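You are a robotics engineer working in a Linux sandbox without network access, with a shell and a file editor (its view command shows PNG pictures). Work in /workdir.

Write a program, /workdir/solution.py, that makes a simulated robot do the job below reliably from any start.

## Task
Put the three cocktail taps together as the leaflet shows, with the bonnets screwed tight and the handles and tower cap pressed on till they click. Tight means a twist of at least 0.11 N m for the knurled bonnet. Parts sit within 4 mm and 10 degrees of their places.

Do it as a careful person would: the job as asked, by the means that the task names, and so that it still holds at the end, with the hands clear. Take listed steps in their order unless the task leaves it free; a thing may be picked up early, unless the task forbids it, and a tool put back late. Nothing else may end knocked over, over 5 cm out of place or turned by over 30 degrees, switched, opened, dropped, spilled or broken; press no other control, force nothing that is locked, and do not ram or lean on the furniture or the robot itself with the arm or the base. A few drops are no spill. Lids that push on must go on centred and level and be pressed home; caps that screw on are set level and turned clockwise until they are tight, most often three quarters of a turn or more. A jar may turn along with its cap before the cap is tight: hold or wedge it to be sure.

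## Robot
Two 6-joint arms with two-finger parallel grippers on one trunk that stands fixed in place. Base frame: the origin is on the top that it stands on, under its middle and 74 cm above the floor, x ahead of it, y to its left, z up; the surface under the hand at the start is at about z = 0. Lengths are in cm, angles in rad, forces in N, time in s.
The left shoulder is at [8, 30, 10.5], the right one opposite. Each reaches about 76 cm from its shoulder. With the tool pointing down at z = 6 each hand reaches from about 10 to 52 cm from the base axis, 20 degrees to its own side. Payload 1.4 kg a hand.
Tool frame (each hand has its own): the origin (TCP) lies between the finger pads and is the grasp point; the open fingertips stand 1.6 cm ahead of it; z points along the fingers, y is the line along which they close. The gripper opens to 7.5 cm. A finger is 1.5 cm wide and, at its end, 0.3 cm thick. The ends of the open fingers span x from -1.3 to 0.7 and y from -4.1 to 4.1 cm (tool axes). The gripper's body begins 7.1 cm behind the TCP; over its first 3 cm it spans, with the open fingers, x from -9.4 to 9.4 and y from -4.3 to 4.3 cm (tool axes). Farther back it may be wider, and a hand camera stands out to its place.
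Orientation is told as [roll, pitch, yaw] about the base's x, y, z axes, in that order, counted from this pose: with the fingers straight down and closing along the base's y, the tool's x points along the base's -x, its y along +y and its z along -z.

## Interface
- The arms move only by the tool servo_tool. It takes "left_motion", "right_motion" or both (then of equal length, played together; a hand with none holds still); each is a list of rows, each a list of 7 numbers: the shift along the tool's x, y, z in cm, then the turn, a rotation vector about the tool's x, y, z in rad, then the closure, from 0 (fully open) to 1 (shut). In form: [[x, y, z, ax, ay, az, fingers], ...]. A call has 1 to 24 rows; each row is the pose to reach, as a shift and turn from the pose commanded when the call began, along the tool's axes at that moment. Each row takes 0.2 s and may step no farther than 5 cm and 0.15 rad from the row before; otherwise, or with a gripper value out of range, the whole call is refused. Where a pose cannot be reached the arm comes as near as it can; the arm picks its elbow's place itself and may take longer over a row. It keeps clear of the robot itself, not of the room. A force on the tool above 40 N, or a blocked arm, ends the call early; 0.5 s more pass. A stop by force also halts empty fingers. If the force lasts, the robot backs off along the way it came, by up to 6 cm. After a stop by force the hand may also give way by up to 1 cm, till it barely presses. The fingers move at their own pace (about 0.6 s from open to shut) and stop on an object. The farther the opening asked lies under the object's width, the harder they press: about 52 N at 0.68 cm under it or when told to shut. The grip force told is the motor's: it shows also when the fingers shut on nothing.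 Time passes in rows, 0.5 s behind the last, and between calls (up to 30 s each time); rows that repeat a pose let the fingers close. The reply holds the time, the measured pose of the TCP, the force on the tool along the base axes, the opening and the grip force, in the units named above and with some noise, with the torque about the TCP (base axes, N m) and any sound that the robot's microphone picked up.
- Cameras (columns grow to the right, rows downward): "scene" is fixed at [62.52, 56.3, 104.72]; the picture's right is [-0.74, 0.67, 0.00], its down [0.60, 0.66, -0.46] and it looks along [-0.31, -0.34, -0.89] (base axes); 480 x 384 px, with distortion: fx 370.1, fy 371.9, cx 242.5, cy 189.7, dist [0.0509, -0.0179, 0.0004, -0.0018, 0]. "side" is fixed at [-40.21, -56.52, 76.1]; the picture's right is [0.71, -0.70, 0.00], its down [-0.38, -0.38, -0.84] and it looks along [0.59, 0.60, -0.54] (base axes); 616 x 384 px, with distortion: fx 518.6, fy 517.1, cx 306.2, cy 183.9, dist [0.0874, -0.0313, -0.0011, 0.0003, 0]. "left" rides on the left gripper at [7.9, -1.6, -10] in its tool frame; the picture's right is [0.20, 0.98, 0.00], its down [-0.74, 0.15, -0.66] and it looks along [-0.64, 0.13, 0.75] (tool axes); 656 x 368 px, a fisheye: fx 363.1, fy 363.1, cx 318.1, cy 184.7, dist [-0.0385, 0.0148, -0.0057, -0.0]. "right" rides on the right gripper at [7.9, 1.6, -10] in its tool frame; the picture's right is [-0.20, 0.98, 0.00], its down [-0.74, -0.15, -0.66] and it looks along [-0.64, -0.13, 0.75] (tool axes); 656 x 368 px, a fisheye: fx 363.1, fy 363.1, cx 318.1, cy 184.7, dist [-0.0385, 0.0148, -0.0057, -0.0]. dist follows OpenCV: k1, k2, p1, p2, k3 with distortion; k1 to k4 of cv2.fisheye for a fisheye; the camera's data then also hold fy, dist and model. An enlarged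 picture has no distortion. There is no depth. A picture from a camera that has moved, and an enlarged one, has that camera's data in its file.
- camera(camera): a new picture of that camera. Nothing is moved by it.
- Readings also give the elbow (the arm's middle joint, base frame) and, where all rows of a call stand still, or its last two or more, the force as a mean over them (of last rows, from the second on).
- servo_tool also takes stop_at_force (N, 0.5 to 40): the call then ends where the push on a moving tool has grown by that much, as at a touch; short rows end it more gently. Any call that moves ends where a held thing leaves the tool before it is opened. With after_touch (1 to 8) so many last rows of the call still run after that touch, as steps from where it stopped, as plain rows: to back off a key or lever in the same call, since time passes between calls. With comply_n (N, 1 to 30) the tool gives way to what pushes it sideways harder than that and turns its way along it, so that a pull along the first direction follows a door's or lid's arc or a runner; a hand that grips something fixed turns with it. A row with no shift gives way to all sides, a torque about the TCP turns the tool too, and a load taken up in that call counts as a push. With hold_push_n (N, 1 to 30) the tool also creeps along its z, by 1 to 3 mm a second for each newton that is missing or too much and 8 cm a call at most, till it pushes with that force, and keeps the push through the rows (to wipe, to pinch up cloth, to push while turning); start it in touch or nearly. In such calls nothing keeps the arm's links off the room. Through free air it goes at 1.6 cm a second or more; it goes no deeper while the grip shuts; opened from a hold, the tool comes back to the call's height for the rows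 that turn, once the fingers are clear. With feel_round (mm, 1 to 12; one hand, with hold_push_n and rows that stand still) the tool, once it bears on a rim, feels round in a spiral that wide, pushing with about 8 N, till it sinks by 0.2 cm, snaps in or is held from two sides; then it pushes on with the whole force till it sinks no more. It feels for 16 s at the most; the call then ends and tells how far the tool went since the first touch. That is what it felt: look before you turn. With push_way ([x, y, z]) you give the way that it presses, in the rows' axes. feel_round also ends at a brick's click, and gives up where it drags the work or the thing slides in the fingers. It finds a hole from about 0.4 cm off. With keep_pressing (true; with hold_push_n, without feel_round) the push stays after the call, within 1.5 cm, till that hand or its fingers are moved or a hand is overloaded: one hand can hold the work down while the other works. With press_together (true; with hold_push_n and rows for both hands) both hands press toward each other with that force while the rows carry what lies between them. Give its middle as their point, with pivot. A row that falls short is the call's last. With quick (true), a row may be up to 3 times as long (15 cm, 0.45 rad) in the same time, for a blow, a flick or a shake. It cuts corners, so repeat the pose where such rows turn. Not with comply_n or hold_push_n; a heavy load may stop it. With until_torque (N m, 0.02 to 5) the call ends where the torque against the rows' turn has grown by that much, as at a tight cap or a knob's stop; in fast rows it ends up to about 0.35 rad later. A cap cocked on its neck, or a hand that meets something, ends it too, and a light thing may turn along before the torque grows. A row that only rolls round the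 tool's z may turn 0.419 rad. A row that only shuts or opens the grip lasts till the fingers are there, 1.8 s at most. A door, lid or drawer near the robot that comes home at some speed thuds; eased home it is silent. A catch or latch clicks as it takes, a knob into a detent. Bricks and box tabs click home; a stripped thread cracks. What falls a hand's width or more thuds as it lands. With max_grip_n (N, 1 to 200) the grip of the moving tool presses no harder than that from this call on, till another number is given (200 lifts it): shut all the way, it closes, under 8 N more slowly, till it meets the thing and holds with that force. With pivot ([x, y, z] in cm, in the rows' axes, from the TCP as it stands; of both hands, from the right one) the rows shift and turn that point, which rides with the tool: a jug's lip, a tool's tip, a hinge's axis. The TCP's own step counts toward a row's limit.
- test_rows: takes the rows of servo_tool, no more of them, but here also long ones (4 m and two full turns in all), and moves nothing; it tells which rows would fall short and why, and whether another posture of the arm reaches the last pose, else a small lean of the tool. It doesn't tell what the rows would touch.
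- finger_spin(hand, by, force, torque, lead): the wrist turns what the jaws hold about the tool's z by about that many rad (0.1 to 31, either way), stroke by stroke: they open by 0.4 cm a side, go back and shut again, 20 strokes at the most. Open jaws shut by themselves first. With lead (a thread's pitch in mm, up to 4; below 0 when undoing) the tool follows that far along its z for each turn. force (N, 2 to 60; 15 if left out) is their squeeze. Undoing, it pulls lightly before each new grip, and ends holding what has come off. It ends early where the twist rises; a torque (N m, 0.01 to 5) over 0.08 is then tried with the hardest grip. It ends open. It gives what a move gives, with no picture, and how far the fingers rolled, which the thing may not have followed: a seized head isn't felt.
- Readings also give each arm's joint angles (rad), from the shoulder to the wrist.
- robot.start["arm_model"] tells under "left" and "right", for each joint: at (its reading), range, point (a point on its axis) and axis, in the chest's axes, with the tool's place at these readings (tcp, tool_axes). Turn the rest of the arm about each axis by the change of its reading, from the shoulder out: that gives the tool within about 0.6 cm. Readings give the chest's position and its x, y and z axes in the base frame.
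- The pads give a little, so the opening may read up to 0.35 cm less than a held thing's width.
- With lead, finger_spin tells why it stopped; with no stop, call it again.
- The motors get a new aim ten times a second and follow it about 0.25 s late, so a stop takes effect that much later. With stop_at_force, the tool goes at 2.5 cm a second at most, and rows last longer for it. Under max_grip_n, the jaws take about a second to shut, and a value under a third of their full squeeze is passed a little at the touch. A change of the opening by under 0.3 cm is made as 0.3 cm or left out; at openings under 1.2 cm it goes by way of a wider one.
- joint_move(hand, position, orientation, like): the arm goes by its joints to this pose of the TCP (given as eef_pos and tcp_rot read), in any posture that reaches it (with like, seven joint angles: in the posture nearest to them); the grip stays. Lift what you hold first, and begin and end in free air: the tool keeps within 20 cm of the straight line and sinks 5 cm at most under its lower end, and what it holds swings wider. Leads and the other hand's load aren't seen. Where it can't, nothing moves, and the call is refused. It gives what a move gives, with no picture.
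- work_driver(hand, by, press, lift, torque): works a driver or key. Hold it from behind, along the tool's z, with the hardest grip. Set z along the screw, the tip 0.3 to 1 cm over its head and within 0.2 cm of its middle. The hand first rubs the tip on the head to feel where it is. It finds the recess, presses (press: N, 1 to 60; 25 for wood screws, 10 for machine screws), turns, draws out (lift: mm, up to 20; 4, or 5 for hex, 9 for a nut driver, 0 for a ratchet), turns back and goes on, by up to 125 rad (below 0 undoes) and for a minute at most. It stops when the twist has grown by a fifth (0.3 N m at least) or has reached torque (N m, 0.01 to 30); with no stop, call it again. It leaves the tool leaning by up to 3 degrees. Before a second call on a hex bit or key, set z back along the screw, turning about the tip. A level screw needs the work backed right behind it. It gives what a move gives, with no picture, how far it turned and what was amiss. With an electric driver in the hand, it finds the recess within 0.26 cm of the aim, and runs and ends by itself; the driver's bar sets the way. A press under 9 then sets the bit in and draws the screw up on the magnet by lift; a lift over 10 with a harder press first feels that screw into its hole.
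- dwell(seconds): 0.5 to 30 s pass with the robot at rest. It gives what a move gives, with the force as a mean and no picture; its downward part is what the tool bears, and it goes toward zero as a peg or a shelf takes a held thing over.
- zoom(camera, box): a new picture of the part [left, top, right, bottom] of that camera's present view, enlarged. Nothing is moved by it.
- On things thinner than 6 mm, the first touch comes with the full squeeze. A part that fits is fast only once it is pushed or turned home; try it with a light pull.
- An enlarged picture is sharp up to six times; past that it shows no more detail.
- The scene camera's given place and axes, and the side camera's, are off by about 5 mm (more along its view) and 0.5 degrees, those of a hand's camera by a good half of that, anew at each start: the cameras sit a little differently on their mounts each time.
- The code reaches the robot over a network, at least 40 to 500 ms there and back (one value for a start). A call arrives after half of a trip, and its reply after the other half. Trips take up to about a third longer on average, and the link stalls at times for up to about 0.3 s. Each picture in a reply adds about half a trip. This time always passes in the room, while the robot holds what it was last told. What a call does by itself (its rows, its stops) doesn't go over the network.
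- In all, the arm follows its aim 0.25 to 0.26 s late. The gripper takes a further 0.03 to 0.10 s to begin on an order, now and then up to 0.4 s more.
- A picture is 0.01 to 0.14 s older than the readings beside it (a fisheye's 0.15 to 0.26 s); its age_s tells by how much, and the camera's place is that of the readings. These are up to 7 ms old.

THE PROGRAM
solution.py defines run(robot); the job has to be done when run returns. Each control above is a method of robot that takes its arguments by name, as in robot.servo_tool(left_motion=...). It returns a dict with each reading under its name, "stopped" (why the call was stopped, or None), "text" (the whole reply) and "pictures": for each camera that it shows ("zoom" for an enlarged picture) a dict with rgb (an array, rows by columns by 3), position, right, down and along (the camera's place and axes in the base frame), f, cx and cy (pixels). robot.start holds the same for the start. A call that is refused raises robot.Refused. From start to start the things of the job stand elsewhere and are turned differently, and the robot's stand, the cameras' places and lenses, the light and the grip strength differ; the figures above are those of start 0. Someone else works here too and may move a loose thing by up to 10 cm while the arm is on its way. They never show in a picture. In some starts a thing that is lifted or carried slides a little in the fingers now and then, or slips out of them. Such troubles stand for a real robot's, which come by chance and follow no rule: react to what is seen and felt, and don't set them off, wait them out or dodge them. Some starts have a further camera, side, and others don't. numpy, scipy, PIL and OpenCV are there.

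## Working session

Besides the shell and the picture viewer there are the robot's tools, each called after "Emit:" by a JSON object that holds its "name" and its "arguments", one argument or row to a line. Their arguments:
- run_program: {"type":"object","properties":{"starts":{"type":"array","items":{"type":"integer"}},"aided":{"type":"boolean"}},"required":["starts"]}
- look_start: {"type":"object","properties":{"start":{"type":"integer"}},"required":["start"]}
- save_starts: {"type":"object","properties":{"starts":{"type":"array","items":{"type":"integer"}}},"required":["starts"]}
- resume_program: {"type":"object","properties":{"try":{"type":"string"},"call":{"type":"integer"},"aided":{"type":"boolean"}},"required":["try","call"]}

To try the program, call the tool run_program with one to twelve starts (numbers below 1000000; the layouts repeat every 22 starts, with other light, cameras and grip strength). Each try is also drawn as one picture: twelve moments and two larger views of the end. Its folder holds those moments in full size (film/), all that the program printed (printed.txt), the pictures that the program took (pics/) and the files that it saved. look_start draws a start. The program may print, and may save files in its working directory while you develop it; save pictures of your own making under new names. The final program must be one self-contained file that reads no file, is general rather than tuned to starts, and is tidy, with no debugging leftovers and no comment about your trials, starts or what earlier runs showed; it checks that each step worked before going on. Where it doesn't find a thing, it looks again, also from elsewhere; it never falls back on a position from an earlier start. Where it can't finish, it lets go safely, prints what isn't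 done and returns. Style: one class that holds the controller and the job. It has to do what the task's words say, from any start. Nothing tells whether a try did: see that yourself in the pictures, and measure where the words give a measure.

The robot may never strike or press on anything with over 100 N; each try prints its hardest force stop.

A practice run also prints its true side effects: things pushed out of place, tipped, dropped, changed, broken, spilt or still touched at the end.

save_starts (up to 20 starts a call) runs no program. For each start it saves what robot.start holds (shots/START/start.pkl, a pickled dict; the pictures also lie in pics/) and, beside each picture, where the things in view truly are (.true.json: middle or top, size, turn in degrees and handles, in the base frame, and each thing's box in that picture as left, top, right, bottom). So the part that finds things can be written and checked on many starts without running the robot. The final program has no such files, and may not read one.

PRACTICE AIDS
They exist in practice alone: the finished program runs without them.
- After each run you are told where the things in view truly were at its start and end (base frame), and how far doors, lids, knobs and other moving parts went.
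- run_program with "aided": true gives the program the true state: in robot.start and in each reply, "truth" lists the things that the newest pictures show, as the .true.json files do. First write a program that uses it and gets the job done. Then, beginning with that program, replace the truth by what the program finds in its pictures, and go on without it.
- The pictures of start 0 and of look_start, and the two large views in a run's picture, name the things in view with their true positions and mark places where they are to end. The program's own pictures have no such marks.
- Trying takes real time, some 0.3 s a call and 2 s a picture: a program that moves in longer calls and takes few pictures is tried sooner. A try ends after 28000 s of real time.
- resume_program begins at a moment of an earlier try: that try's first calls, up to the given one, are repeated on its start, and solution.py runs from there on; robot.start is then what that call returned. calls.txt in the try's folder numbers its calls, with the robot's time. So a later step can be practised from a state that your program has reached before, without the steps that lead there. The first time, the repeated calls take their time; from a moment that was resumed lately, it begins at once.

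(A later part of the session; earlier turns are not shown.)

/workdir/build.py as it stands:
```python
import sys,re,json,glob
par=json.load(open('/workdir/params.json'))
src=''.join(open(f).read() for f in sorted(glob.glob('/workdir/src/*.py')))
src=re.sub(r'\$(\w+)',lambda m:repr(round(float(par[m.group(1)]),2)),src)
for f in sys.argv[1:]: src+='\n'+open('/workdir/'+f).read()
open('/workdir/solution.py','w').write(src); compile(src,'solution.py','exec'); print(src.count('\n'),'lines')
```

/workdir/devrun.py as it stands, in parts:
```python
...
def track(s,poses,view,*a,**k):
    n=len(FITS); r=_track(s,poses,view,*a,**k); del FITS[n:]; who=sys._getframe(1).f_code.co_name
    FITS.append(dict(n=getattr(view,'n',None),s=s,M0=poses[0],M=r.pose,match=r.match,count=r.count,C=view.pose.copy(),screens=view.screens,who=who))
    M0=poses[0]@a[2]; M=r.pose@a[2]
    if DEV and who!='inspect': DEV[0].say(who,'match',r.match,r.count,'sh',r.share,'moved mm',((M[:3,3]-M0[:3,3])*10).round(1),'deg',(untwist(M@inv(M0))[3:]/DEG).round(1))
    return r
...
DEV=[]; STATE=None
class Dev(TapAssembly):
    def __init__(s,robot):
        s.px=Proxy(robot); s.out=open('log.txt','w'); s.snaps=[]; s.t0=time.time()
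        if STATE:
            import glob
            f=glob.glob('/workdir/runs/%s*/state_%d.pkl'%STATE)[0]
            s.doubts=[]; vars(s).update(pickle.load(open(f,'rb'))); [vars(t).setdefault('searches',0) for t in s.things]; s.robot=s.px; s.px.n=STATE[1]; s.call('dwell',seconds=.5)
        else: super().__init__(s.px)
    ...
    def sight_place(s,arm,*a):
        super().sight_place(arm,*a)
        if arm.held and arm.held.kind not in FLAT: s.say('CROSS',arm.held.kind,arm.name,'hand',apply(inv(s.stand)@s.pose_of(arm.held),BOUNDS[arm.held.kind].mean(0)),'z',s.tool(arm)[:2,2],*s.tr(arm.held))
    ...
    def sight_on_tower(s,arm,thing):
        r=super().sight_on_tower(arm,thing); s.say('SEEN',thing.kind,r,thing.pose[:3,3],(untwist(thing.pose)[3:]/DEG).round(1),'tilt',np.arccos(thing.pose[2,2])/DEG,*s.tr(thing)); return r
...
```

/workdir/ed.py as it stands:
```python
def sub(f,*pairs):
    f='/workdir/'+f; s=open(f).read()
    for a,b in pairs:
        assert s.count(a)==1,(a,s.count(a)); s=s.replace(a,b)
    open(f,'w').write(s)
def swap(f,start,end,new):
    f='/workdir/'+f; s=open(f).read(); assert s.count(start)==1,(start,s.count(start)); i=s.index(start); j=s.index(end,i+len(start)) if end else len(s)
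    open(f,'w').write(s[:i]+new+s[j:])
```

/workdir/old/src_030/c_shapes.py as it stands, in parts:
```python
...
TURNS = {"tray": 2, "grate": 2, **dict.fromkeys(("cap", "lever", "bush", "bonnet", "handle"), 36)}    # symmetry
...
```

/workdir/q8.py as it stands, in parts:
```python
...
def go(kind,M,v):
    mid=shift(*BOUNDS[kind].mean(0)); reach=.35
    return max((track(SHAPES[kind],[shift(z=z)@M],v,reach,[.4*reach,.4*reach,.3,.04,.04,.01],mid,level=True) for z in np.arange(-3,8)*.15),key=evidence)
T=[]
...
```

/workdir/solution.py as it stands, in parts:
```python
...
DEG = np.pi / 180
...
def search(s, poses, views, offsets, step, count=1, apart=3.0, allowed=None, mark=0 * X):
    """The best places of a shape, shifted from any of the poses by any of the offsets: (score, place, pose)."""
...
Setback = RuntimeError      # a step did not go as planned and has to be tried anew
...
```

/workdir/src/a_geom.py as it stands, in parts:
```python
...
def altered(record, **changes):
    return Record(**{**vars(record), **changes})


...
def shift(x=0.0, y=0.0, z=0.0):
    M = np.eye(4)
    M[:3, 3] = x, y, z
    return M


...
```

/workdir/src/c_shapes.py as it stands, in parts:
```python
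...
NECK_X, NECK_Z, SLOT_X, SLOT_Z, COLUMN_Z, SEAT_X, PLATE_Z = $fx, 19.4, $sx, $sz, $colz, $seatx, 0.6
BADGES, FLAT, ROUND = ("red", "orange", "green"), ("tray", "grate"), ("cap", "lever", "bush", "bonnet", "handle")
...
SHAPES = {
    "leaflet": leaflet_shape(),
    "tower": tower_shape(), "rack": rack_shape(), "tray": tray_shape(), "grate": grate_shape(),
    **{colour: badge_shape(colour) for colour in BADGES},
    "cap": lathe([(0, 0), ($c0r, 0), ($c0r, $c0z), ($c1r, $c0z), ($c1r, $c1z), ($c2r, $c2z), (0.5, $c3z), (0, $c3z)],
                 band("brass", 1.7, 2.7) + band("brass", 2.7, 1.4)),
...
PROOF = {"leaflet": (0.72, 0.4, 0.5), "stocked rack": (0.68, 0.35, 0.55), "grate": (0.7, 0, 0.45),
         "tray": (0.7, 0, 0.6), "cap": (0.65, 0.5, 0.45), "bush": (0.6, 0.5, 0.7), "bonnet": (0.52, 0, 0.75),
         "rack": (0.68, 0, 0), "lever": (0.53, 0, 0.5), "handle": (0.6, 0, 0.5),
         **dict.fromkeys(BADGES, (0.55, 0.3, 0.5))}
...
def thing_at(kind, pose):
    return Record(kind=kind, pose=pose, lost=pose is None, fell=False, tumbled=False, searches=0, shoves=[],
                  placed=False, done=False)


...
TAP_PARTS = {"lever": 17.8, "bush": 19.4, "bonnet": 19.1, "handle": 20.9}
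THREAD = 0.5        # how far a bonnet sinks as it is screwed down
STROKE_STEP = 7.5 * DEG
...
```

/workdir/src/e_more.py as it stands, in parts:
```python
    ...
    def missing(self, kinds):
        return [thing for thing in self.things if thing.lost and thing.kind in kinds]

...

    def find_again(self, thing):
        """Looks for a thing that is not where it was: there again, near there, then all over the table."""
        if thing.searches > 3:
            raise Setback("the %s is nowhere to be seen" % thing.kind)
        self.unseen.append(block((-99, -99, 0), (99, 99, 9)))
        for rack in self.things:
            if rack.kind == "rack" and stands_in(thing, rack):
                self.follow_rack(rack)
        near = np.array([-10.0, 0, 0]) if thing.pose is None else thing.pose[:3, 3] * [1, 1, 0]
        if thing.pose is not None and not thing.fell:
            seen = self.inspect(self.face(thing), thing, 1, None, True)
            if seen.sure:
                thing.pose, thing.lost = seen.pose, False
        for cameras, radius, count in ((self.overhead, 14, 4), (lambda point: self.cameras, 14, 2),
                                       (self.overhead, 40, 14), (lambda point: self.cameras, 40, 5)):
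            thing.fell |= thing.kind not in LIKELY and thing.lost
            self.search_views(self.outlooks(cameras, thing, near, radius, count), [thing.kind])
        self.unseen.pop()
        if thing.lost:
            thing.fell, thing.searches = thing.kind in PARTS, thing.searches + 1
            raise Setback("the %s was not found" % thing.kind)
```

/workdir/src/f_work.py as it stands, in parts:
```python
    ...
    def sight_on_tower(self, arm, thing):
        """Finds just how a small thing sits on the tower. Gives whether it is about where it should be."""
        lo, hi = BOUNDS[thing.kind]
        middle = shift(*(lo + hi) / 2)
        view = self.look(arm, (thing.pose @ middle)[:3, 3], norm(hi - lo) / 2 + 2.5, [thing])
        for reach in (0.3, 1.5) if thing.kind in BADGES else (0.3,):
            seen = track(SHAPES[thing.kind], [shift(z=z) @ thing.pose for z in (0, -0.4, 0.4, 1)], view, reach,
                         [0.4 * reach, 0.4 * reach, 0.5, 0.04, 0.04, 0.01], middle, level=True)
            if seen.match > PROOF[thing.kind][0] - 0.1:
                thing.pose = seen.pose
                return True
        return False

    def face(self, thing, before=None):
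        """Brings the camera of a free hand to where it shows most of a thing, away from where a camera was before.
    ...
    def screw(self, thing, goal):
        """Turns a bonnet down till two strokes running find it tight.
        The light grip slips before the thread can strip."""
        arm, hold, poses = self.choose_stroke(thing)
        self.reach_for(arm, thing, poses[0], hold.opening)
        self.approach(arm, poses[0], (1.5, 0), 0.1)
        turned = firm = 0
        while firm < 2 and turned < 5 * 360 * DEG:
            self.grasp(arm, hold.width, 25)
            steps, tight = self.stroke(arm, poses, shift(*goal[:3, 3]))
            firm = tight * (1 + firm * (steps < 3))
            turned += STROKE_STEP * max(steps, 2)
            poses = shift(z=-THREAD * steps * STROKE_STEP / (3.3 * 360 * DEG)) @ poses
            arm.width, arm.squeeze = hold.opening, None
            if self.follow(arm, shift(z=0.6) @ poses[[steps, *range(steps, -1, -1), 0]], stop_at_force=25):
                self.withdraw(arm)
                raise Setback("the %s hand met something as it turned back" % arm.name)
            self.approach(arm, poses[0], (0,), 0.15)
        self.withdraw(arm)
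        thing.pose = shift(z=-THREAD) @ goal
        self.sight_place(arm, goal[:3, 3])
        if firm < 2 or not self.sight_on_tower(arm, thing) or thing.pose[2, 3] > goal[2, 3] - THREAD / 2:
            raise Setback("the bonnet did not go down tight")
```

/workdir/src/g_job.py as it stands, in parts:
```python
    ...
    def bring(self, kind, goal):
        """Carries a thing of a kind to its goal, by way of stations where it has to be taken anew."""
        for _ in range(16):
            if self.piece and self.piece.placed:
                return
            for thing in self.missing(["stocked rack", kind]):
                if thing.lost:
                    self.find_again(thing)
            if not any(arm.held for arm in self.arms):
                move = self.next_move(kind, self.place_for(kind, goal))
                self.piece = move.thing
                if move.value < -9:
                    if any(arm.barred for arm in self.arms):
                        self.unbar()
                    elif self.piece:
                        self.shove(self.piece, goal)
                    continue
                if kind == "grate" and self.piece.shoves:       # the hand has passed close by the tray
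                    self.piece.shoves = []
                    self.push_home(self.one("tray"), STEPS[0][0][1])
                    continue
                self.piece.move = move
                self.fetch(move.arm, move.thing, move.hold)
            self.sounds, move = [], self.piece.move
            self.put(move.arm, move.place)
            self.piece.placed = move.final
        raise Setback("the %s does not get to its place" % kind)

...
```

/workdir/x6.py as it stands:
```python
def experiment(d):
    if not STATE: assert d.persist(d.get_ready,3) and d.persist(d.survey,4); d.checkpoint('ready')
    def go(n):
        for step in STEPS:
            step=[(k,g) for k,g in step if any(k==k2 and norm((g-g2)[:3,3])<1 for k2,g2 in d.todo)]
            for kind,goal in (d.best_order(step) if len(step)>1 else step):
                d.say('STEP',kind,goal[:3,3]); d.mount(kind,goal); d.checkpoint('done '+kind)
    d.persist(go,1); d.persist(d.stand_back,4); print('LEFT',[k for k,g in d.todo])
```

```bash
cd /workdir && sed -i 's/,key=evidence)$/,key=lambda s:s.match)/; s/if k==.lever.:/if 0:/; s/R\[k+. paint.\].append(r.paint); //' q8.py && (OMP_NUM_THREADS=1 timeout 550 python3 q8.py 047_start119 046_start119 046_start104 045_start20 045_start21 044_start82 > /tmp/a1 2>&1) & cd /workdir; sleep 1; (OMP_NUM_THREADS=1 timeout 550 python3 q8.py 046_start131 046_start143 045_start112 045_start123 044_start97 043_start60 > /tmp/a2 2>&1); wait; cat /tmp/a1 /tmp/a2
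cat > e1.py <<'E'
from ed import sub, swap
sub('src/f_work.py',
('''            seen = track(SHAPES[thing.kind], [shift(z=z) @ thing.pose for z in (0, -0.4, 0.4, 1)], view, reach,
                         [0.4 * reach, 0.4 * reach, 0.5, 0.04, 0.04, 0.01], middle, level=True)
            if seen.match > PROOF[thing.kind][0] - 0.1:
''','''            seen = max((track(SHAPES[thing.kind], [shift(z=z) @ thing.pose], view, reach,
                              [0.4 * reach, 0.4 * reach, 0.3, 0.04, 0.04, 0.01], middle, level=True)
                        for z in np.arange(-3, 8) * 0.15), key=lambda seen: seen.match)
            bare = thing.kind == "bush" and seen.pose[2, 3] < NECK_Z - 0.3      # a bare neck looks like a bush
            if seen.match > 0.53 and not bare:
'''),
('''for reach in (0.3, 1.5) if thing.kind in BADGES else (0.3,):''','''for reach in (0.35, 1.5) if thing.kind in BADGES else (0.35,):'''))
sub('src/c_shapes.py',('''searches=0, shoves=[],
                  placed=False, done=False)''','''searches=0, shoves=[],
                  move=None, placed=False, done=False)'''))
sub('src/e_more.py',
('''    def find_again(self, thing):
        """Looks for a thing that is not where it was: there again, near there, then all over the table."""
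''','''    def seek_on_tower(self, thing):
        """Looks whether a missing thing sits at the place to which it was taken after all."""
        supposed = altered(thing, pose=thing.move.place)
        arm = self.face(supposed)
        self.sight_place(arm, supposed.pose[:3, 3])
        if self.sight_on_tower(arm, supposed):
            thing.pose, thing.lost, thing.fell, thing.placed = supposed.pose, False, False, thing.move.final

    def find_again(self, thing):
        """Looks for a thing that is not where it was: there again, near there, then all over the table."""
'''),
('''        if thing.pose is not None and not thing.fell:
''','''        if thing.fell and thing.move and thing.move.place[2, 3] > 10:
            self.seek_on_tower(thing)
        elif thing.pose is not None and not thing.fell:
'''))
sub('src/g_job.py',
('''            if self.piece and self.piece.placed:
                return
            for thing in self.missing(["stocked rack", kind]):
                if thing.lost:
                    self.find_again(thing)
''','''            for thing in self.missing(["stocked rack", kind]):
                if thing.lost:
                    self.find_again(thing)
            if self.piece and self.piece.placed:
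                return
'''))
sub('devrun.py',("[vars(t).setdefault('searches',0) for t in s.things]","[(vars(t).setdefault('searches',0),vars(t).setdefault('move',None)) for t in s.things]"),
("if DEV and who!='inspect':","if DEV and who not in('inspect','<genexpr>'):"),
("    FITS.append(dict(n=getattr(view,'n',None),s=s,M0=poses[0]","    if who=='<genexpr>': return r\n    FITS.append(dict(n=getattr(view,'n',None),s=s,M0=poses[0]"))
E
python3 e1.py
```

```text
047_start119 949 bonnet 0.4651521128809986 [-10.107   0.092  20.072] -> 0.7092595701528402 [-9.767  0.059 19.33 ]
047_start119 952 bonnet 0.4178618966333694 [-9.823 -0.087 19.965] -> 0.5853969068522493 [-9.86  -0.048 19.392]
044_start82 972 bonnet 0.6213416468347636 [-10.039  -0.     18.657] -> 0.6455502191544313 [-9.76  -0.008 19.087]
lever 15 [0.72 0.74 0.75 0.76] [0.8  0.81 0.81 0.83]
lever z 15 [17.8  17.81 17.81 17.82] [17.86 17.87 17.88 17.91]
bush 15 [0.65 0.67 0.69 0.7 ] [0.75 0.76 0.77 0.8 ]
bush z 15 [19.42 19.43 19.44 19.46] [19.56 19.58 19.62 19.68]
bonnet 29 [0.59 0.59 0.59 0.6 ] [0.71 0.72 0.72 0.73]
bonnet z 29 [18.53 18.56 18.57 18.58] [19.33 19.33 19.38 19.39]
cap 5 [0.72 0.77 0.78 0.79] [0.77 0.78 0.79 0.79]
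cap z 5 [19.19 19.29 19.32 19.33] [19.29 19.32 19.33 19.36]
red 21 [0.72 0.81 0.82 0.82] [0.86 0.86 0.86 0.87]
red z 21 [18.43 18.43 18.47 18.49] [18.62 18.64 18.64 18.64]
handle 13 [0.72 0.78 0.8  0.81] [0.82 0.82 0.82 0.84]
handle z 13 [21.01 21.02 21.03 21.04] [21.07 21.07 21.09 21.11]
1.7664846327840065
045_start112 382 bush 0.7082126790128561 [-10.098   7.768  19.443] -> 0.7191719956051725 [-10.296   7.576  19.624]
cap 5 [0.77 0.79 0.8  0.81] [0.79 0.8  0.81 0.84]
cap z 5 [19.19 19.33 19.34 19.36] [19.33 19.34 19.36 19.41]
red 17 [0.74 0.83 0.83 0.84] [0.86 0.86 0.86 0.87]
red z 17 [18.31 18.48 18.51 18.54] [18.64 18.64 18.65 18.65]
lever 15 [0.74 0.76 0.76 0.78] [0.8  0.81 0.81 0.81]
lever z 15 [17.74 17.79 17.8  17.8 ] [17.86 17.86 17.88 17.91]
bush 15 [0.68 0.69 0.71 0.72] [0.76 0.77 0.77 0.77]
bush z 15 [19.44 19.46 19.46 19.49] [19.59 19.59 19.6  19.62]
bonnet 30 [0.64 0.64 0.65 0.65] [0.74 0.75 0.75 0.8 ]
bonnet z 30 [18.52 18.55 18.55 18.55] [19.23 19.28 19.38 19.43]
handle 15 [0.78 0.79 0.79 0.79] [0.82 0.82 0.82 0.82]
handle z 15 [20.94 20.96 21.04 21.06] [21.09 21.09 21.09 21.12]
1.6821076402959136
```

```bash
cd /workdir && cat > e1.py <<'E'
from ed import sub, swap
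sub('src/f_work.py',
('''                        for z in np.arange(-3, 8) * 0.15), key=lambda seen: seen.match)
''','''                        for z in np.arange(-3, 8) * 0.15),
                       key=lambda seen: seen.match - 0.08 * abs((seen.pose - thing.pose)[2, 3]))
'''),
('''        self.sight_place(arm, goal[:3, 3])
        if firm < 2 or not self.sight_on_tower(arm, thing) or thing.pose[2, 3] > goal[2, 3] - THREAD / 2:
            raise Setback("the bonnet did not go down tight")
''','''        if firm < 2:
            raise Setback("the bonnet does not get tight")
        if turned < 0.8 * TURNS * 360 * DEG:        # tight so soon, it may sit askew on its thread
            self.sight_place(arm, goal[:3, 3])
            if not self.sight_on_tower(arm, thing) or thing.pose[2, 3] > goal[2, 3] - THREAD / 2:
                raise Setback("the bonnet did not go down")
'''),
('(3.3 * 360 * DEG)','(TURNS * 360 * DEG)'))
sub('src/c_shapes.py',('''THREAD = 0.5        # how far a bonnet sinks as it is screwed down''','''THREAD, TURNS = 0.5, 3.3        # how far a bonnet sinks as it is screwed down, and in how many turns'''))
E
python3 e1.py; grep -n "seek_on_tower\|0.08 \* abs" src/*.py | head; for r in 046_start104 046_start131 046_start143 045_start20; do awk '/STEP bonnet/{s=0} /stroke/{match($0,/int64\(([0-9]+)\)/,a); s+=(a[1]>2?a[1]:2)} /checkpoint done bonnet/{printf "%.2f ", s*7.5/360}' runs/$r/log.txt 2>/dev/null || python3 - <<E
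import re
s=0
for l in open('runs/$r/log.txt'):
    if 'STEP bonnet' in l: s=0
    m=re.search(r'stroke.*int64\((\d+)\)',l)
    if m: s+=max(2,int(m.group(1)))
    if 'checkpoint done bonnet' in l: print(round(s*7.5/360,2),end=' ')
E
done; python3 build.py devrun.py x6.py; python3 -c "import ast;ast.parse(open('solution.py').read())"
```

```text
src/e_more.py:213:    def seek_on_tower(self, thing):
src/e_more.py:231:            self.seek_on_tower(thing)
src/f_work.py:230:                       key=lambda seen: seen.match - 0.08 * abs((seen.pose - thing.pose)[2, 3]))
3.08 3.08 3.08 3.08 3.08 3.06 3.06 3.08 3.06 3.08 3.08 3.06 2436 lines
```

```bash
cd /workdir && ls && ls src old | head -80 && wc -l src/*.py && cat build.py
```

```text
a.txt
b.txt
build.py
chk1.py
cl.py
col.py
dev.py
devrun.py
e1.py
ed.py
f1.py
f2.py
f3.py
f4.py
f5.py
fp.pkl
fp0.py
fp1.py
g1.py
g2.py
h1.py
h2.py
insp.py
k1.py
k2.py
kin.py
lg.sh
lib0.py
mk.sh
old
p1.pkl
p1.py
p2.pkl
p2.py
p2open.pkl
p2true.pkl
p3.py
p4.py
params.json
pics
q1.py
q2.py
q3.py
q4.py
q5.py
q6.py
q7.py
q8.py
r1.py
r2.py
r3.py
r4.py
refine.py
runs
shots
show.py
sl.pkl
sl0.py
sl1.py
sl2.py
solution.py
sp.py
src
st4.py
st5.py
start0
study.py
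study2.py
study3.py
sv.py
sv_leaflet,rack_19.pkl
sv_tray,grate,cap,bonnet,bush_20.pkl
svs.py
t1.pkl
t1.py
t2.pkl
t2.py
t3.py
t3_3.pkl
t3_6.pkl
t4.py
t5.py
t6.py
t7.py
tile.py
tl.py
tower.py
towers.pkl
view
vis.py
x1.py
x10.py
x2.py
x3.py
x4.py
x5.py
x6.py
x7.py
x8.py
x9.py
old:
ba0.py
mont.py
p2.py
p3.py
p4.py
solution_041.py
src_0
src_025
src_030
src_032
src_035
src_036
src_037
src_040
src_043
src_044
src_045
src_046
survey.py
survey2.py
t1.py
t2.py
t3.py
t4.py
t5.py
t6.py

src:
a_geom.py
b_vision.py
c_shapes.py
d_motion.py
e_look.py
e_more.py
f_work.py
g_job.py
   261 src/a_geom.py
   334 src/b_vision.py
   292 src/c_shapes.py
   254 src/d_motion.py
   134 src/e_look.py
   243 src/e_more.py
   597 src/f_work.py
   168 src/g_job.py
  2283 total
import sys,re,json,glob
par=json.load(open('/workdir/params.json'))
src=''.join(open(f).read() for f in sorted(glob.glob('/workdir/src/*.py')))
src=re.sub(r'\$(\w+)',lambda m:repr(round(float(par[m.group(1)]),2)),src)
for f in sys.argv[1:]: src+='\n'+open('/workdir/'+f).read()
open('/workdir/solution.py','w').write(src); compile(src,'solution.py','exec'); print(src.count('\n'),'lines')
```

```bash
cd /workdir && python3 build.py && awk 'length>120' solution.py | wc -l && python3 -m pyflakes solution.py 2>&1 | head; cat src/a_geom.py
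```

```text
2283 lines
0
python3.13: No module named pyflakes
"""Assembles three cocktail taps on their tower, in the order of the leaflet.

Lengths are in cm, angles in rad unless a name says otherwise. Poses are 4 x 4 matrices.
The world frame stands on the table under the tower's column: x to the tower's back,
y to its left, z up. Things are found by fitting the edges of their shapes to pictures.
"""
from itertools import islice, permutations, product, takewhile
from types import SimpleNamespace as Record

import cv2
import numpy as np
from numpy.linalg import inv, norm
from scipy.ndimage import maximum_filter
from scipy.optimize import least_squares
from scipy.sparse import csr_matrix
from scipy.sparse.csgraph import dijkstra
from scipy.spatial import ConvexHull, KDTree
from scipy.spatial.distance import cdist
from scipy.spatial.transform import Rotation

X, Y, Z = np.eye(3)
DEG = np.pi / 180


def altered(record, **changes):
    return Record(**{**vars(record), **changes})


# ---------------------------------------------------------------- poses

def shift(x=0.0, y=0.0, z=0.0):
    M = np.eye(4)
    M[:3, 3] = x, y, z
    return M


def turn(axis, angle):
    """Turn about coordinate axis 0, 1 or 2; the angle may be an array."""
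    angle = np.asarray(angle, float)
    M = np.broadcast_to(np.eye(4), angle.shape + (4, 4)).copy()
    i, j = (axis + 1) % 3, (axis + 2) % 3
    M[..., i, i] = M[..., j, j] = np.cos(angle)
    M[..., j, i] = np.sin(angle)
    M[..., i, j] = -np.sin(angle)
    return M


def twist(v):
    """Pose of a shift and a rotation vector."""
    M = shift(*v[:3])
    M[:3, :3] = cv2.Rodrigues(np.array(v[3:], float))[0]
    return M


def untwist(M):
    return np.concatenate([M[..., :3, 3], Rotation.from_matrix(M[..., :3, :3]).as_rotvec()], -1)


def apply(M, points):
    return np.asarray(points, float) @ M[:3, :3].T + M[:3, 3]


def heading(M):
    return np.arctan2(M[1, 0], M[0, 0]) if abs(M[2, 2]) > 0.7 else np.arctan2(M[1, 2], M[0, 2])


def levelled(M, z):
    """The upright pose at height z that is nearest to M."""
    return shift(M[0, 3], M[1, 3], z) @ turn(2, heading(M))


def pointing(tilt, yaw):
    """Tool axes that point down and lean forward by tilt, facing yaw (both in degrees)."""
    return turn(2, np.multiply(yaw, DEG)) @ turn(1, np.pi - np.multiply(tilt, DEG))


def aimed(a, b):
    """A pose at point a whose z points at b."""
    d = np.subtract(b, a)
    return shift(*a) @ turn(2, np.arctan2(d[1], d[0])) @ turn(1, np.arccos(d[2] / norm(d)))


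def line(A, B, step=0.5, angle=0.04):
    """Poses on the straight way from A to B, both included."""
    v = untwist(inv(A) @ B)
    n = max(1, int(np.ceil(max(norm(v[:3]) / step, norm(v[3:]) / angle))))
    return np.array([A @ twist(v * k / n) for k in range(n + 1)])


# ---------------------------------------------------------------- arm

SIDE = {"left": 1, "right": -1}
SHOULDER, UPPER_ARM, FOREARM, WRIST, TOOL = (2.0, 0.0, 10.5), 26.40, 25.22, 7.39, (4.35, 0.0, 16.67)
LIMITS = np.array([[-2.0, -1.535, 0.1, -1.29, -1.53, -2.055], [2.0, 2.05, 2.81, 1.775, 1.53, 2.055]])
LEVERS = np.array([45.0, 45.0, 35.0, 25.0, 20.0, 14.0])     # how far each joint's turn moves the hand
STIFFNESS = np.array([200.0, 200.0, 200.0, 10.0, 10.0, 10.0])     # N m per rad that a joint lags
# An arm's flaws: shift and turn of its foot, offsets of joints two to six, sag of joints two to five per N m.
USUAL_FLAWS = np.r_[[0.0] * 11, 0.06 * DEG, 0.12 * DEG, 0.4 * DEG, 0.5 * DEG]
FLAW_SPREAD = np.r_[1.5, 1.5, 0.8, 0.015, 0.015, 0.05, [0.04] * 5, 0.05 * DEG, 0.08 * DEG, 0.2 * DEG, 0.3 * DEG]


def chain(q):
    """Frames of the six joints and the tool, in the arm's own frame, for joint angles q."""
    q = np.asarray(q)
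    links = (np.eye(4), shift(*SHOULDER), shift(z=UPPER_ARM), shift(z=FOREARM), shift(z=WRIST), np.eye(4))
    frames = [np.eye(4)]
    for i, (link, axis) in enumerate(zip(links, (2, 1, 1, 1, 0, 2))):
        frames.append(frames[-1] @ link @ turn(axis, q[..., i]))
    return frames[1:] + [frames[-1] @ shift(*TOOL)]


def solve_joints(M):
    """Joint angles for tool poses in the arm's own frame; NaN where they are too far."""
    R = M[..., :3, :3]
    wrist = M[..., :3, 3] - R @ TOOL
    swing = np.arctan2(wrist[..., 1], wrist[..., 0])
    R = turn(2, -swing)[..., :3, :3] @ R
    pitch = np.arctan2(-R[..., 0, 2], -R[..., 2, 2]) + np.pi
    r = np.hypot(wrist[..., 0], wrist[..., 1]) - SHOULDER[0] - WRIST * np.sin(pitch)
    z = wrist[..., 2] - SHOULDER[2] - WRIST * np.cos(pitch)
    c = (r * r + z * z - UPPER_ARM ** 2 - FOREARM ** 2) / (2 * UPPER_ARM * FOREARM)
    elbow = np.arccos(np.where(np.abs(c) <= 1, c, np.nan))
    lift = np.arctan2(r, z) - np.arctan2(FOREARM * np.sin(elbow), UPPER_ARM + FOREARM * np.cos(elbow))
    return np.stack([swing, lift, elbow, pitch - lift - elbow, -np.arcsin(np.clip(R[..., 1, 2], -1, 1)),
                     np.arctan2(R[..., 1, 0], R[..., 1, 1])], -1)


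def spaced(path, step):
    """Postures along a path of postures, at most a step apart."""
    return np.vstack([np.linspace(a, b, 1 + int(norm((b - a) * LEVERS) / step), endpoint=False)
                      for a, b in zip(path, path[1:])] + [path[-1]])


def cheapest_way(q, toll, free):
    """The cheapest free way from the first of some postures to the second, from neighbour to neighbour."""
    lengths, others = KDTree(q * LEVERS).query(q * LEVERS, min(len(q), 24))
    costs = (lengths ** 1.2 * (toll[:, None] + toll[others])).ravel()
    graph = csr_matrix((costs, others.ravel(), np.arange(len(q) + 1) * others.shape[1]), (len(q),) * 2)
    graph, tried = graph.maximum(graph.T), set()
    while len(tried) < len(q):
        total, onward = dijkstra(graph, indices=1, return_predecessors=True)
        if total[0] > 1e9:
            break
        way = [0]
        while way[-1] != 1:
            way.append(onward[way[-1]])
        new = set(zip(way, way[1:])) - tried
        tried |= new
        stuck = [(i, j) for i, j in new if not free(q[[i, j]])]
        if not stuck:
            return q[way]
        for i, j in stuck:
            graph[i, j] = graph[j, i] = 2e9
    return None


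def near_any(q, postures):
    """Which of the postures q lie close to any of some others."""
    return (norm((q[..., None, :] - np.reshape(postures, (-1, 6))) * LEVERS, axis=-1) < 3).any(-1)


def gravity_torques(q):
    """What the links' weight asks of joints two to five (N m)."""
    F = chain(q)
    at = [f[..., :3, 3] for f in F]
    masses = ((1, (at[1] + at[2]) / 2, 1.3), (2, (at[2] + at[3]) / 2, 1.0), (3, at[4], 0.4),
              (4, (F[6] @ [-3.5, 0, -12, 1])[..., :3], 1.05))
    return np.stack([sum((F[i][..., :3, axis] * np.cross(c - at[i], -0.098 * m * Z)).sum(-1)
                         for j, c, m in masses if j >= i)
                     for i, axis in ((1, 1), (2, 1), (3, 1), (4, 0))], -1)


def give(q):
    """How far beyond a posture the soft joints have to aim for each newton that the tool is to press down."""
    return (chain(q)[6][2, 3] - chain(q + 0.01 * np.eye(6))[6][:, 2, 3]) / STIFFNESS


def read_pose(reply, hand):
    """The tool's pose as read, in the arm's own frame."""
    M = shift(*(np.array(reply[hand + "_eef_pos"]) - [6, 30 * SIDE[hand], 0]))
    M[:3, :3] = Rotation.from_euler("xyz", reply[hand + "_tcp_rot"]).as_matrix() @ np.diag([-1.0, 1.0, -1.0])
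    return M


def hand_balls(hand, width):
    """Balls (x, y, z, radius) in the tool frame that make up the gripper."""
    finger = [(x, y, z, r) for xs, y, z, r in (
        ((0.3, -0.45), 0.15, 1.4, 0.2), ((0.2, -0.5, -1.2), 0.22, 0.6, 0.3), ((0.1, -1, -2.1), 0.35, -0.7, 0.42),
        ((-0.1, -1.7, -3.3), 0.75, -2.2, 0.7), ((-0.4, -2.3, -4.4), 1.25, -3.8, 1.0),
        ((-0.6, -3.2, -6, -8.5), 1.4, -5.5, 1.2)) for x in xs]
    s = -SIDE[hand]
    return np.array([(x, k * (y + width / 2), z, r) for k in (1, -1) for x, y, z, r in finger]
                    + [(x, y, -7.4, 1.65) for x in (-8.4, -6.5, -4.5, -2.6, -0.7) for y in (-2.9, 0, 2.9)]
                    + [(-4.35, 0, z, 3.1) for z in (-10.5, -13, -15.5, -18)]
                    + [(x, s * x / 5, -12, 0.9) for x in (-0.5, 1.5, 3.5, 5.5)] + [(8.35, s * 1.6, -10.9, 1.7)])


FINGER_BALLS = 36
LINK_BALLS = {1: [(0, 0, z, 4.0) for z in (18, 22, 26)],
              2: [(-2, 0, z, 4.5) for z in (4, 9, 14, 19)],
              3: [(0, 0, 0, 3.6), (-4.5, 0, 2.5, 3.0), (-6.0, 0, WRIST, 3.4)]}
# The robot itself keeps these balls about its hand off these capsules (end, end, radius) about its stand.
GUARD = np.vstack([np.linspace((*a, r), (*b, r), 4) * [1, k, 1, 1] for k in (1, -1) for a, b, r in (
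    ((0.1, 3.8, 1.2), (0.2, 6.0, -6.2), 1.05), ((-1.4, 3.4, -1.2), (-7.7, 5.3, -6.6), 1.85))]
    + [(9.0, y, z, 1.2) for y in (-1.9, 1.9) for z in (-8.4, -11.2)])
STAND = [((6.3, 22.3, 3.3), (6.3, 37.4, 3.3), 3.5), ((6, 30, 9), (6, 30, 10.3), 5.9), ((0, 0, 0), (0, 0, 1.3), 5.6),
         ((1.1, 0, 7), (-25, 0, 66), 2.0)]


def leeway(hand, q):
    """How much nearer to its stand the robot lets a hand come from each posture."""
    tool = shift(6, 30 * SIDE[hand]) @ chain(q)[6]
    middles = GUARD[:, :3] @ np.swapaxes(tool[:, :3, :3], 1, 2) + tool[:, None, :3, 3]
    middles[..., 1] = np.abs(middles[..., 1])
    gaps = []
    for a, b, radius in STAND:
        along, off = np.subtract(b, a), middles - a
        gaps.append(norm(off - np.clip(off @ along / (along @ along), 0, 1)[..., None] * along, axis=2) - radius)
    return (np.min(gaps, 0) - GUARD[:, 3]).min(1)


# ---------------------------------------------------------------- convex solids, as rows (normal, offset)

def block(lo, hi):
    return np.c_[np.vstack([np.eye(3), -np.eye(3)]), np.r_[hi, -np.array(lo)]]


def cone(r0, z0, r1, z1, n=12):
    t = np.arange(n) * 2 * np.pi / n
    slope = (r1 - r0) / (z1 - z0)
    sides = np.c_[np.cos(t), np.sin(t), np.tile([-slope, r0 * np.cos(np.pi / n) - slope * z0], (n, 1))]
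    return np.vstack([sides / np.hypot(1, slope), [0, 0, 1, z1], [0, 0, -1, -z0]])


def moved(M, solids):
    return [np.c_[S[:, :3] @ M[:3, :3].T, S[:, 3] + S[:, :3] @ M[:3, :3].T @ M[:3, 3]] for S in solids]


def rod(a, b, r, n=10):
    return moved(aimed(a, b), [cone(r, 0, r, norm(np.subtract(b, a)), n)])[0]


def distance(points, solids):
    """How far each point is from the nearest solid, or a little less."""
    S = np.vstack(solids)
    first = np.cumsum([0] + [len(s) for s in solids[:-1]])
    return np.concatenate([np.maximum.reduceat(some @ S[:, :3].T - S[:, 3], first, 1).min(1)
                           for some in np.array_split(points, 1 + len(points) // 2000)])


def hidden(points, eye, solids, slack=0.04):
    """Which points lie behind a solid, seen from eye."""
    if not solids:
        return np.zeros(len(points), bool)
    S = np.vstack(solids)
    first = np.cumsum([0] + [len(s) for s in solids[:-1]])
    along = (eye - points) @ S[:, :3].T
    t = (S[:, 3] - slack - points @ S[:, :3].T) / np.where(np.abs(along) < 1e-9, 1e-9, along)
    enter = np.maximum.reduceat(np.where(along < -1e-9, t, 0), first, 1)
    leave = np.minimum.reduceat(np.where(along >= -1e-9, t, 1), first, 1)
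    return (np.maximum(enter, 0) < np.minimum(leave, 1)).any(1)
```

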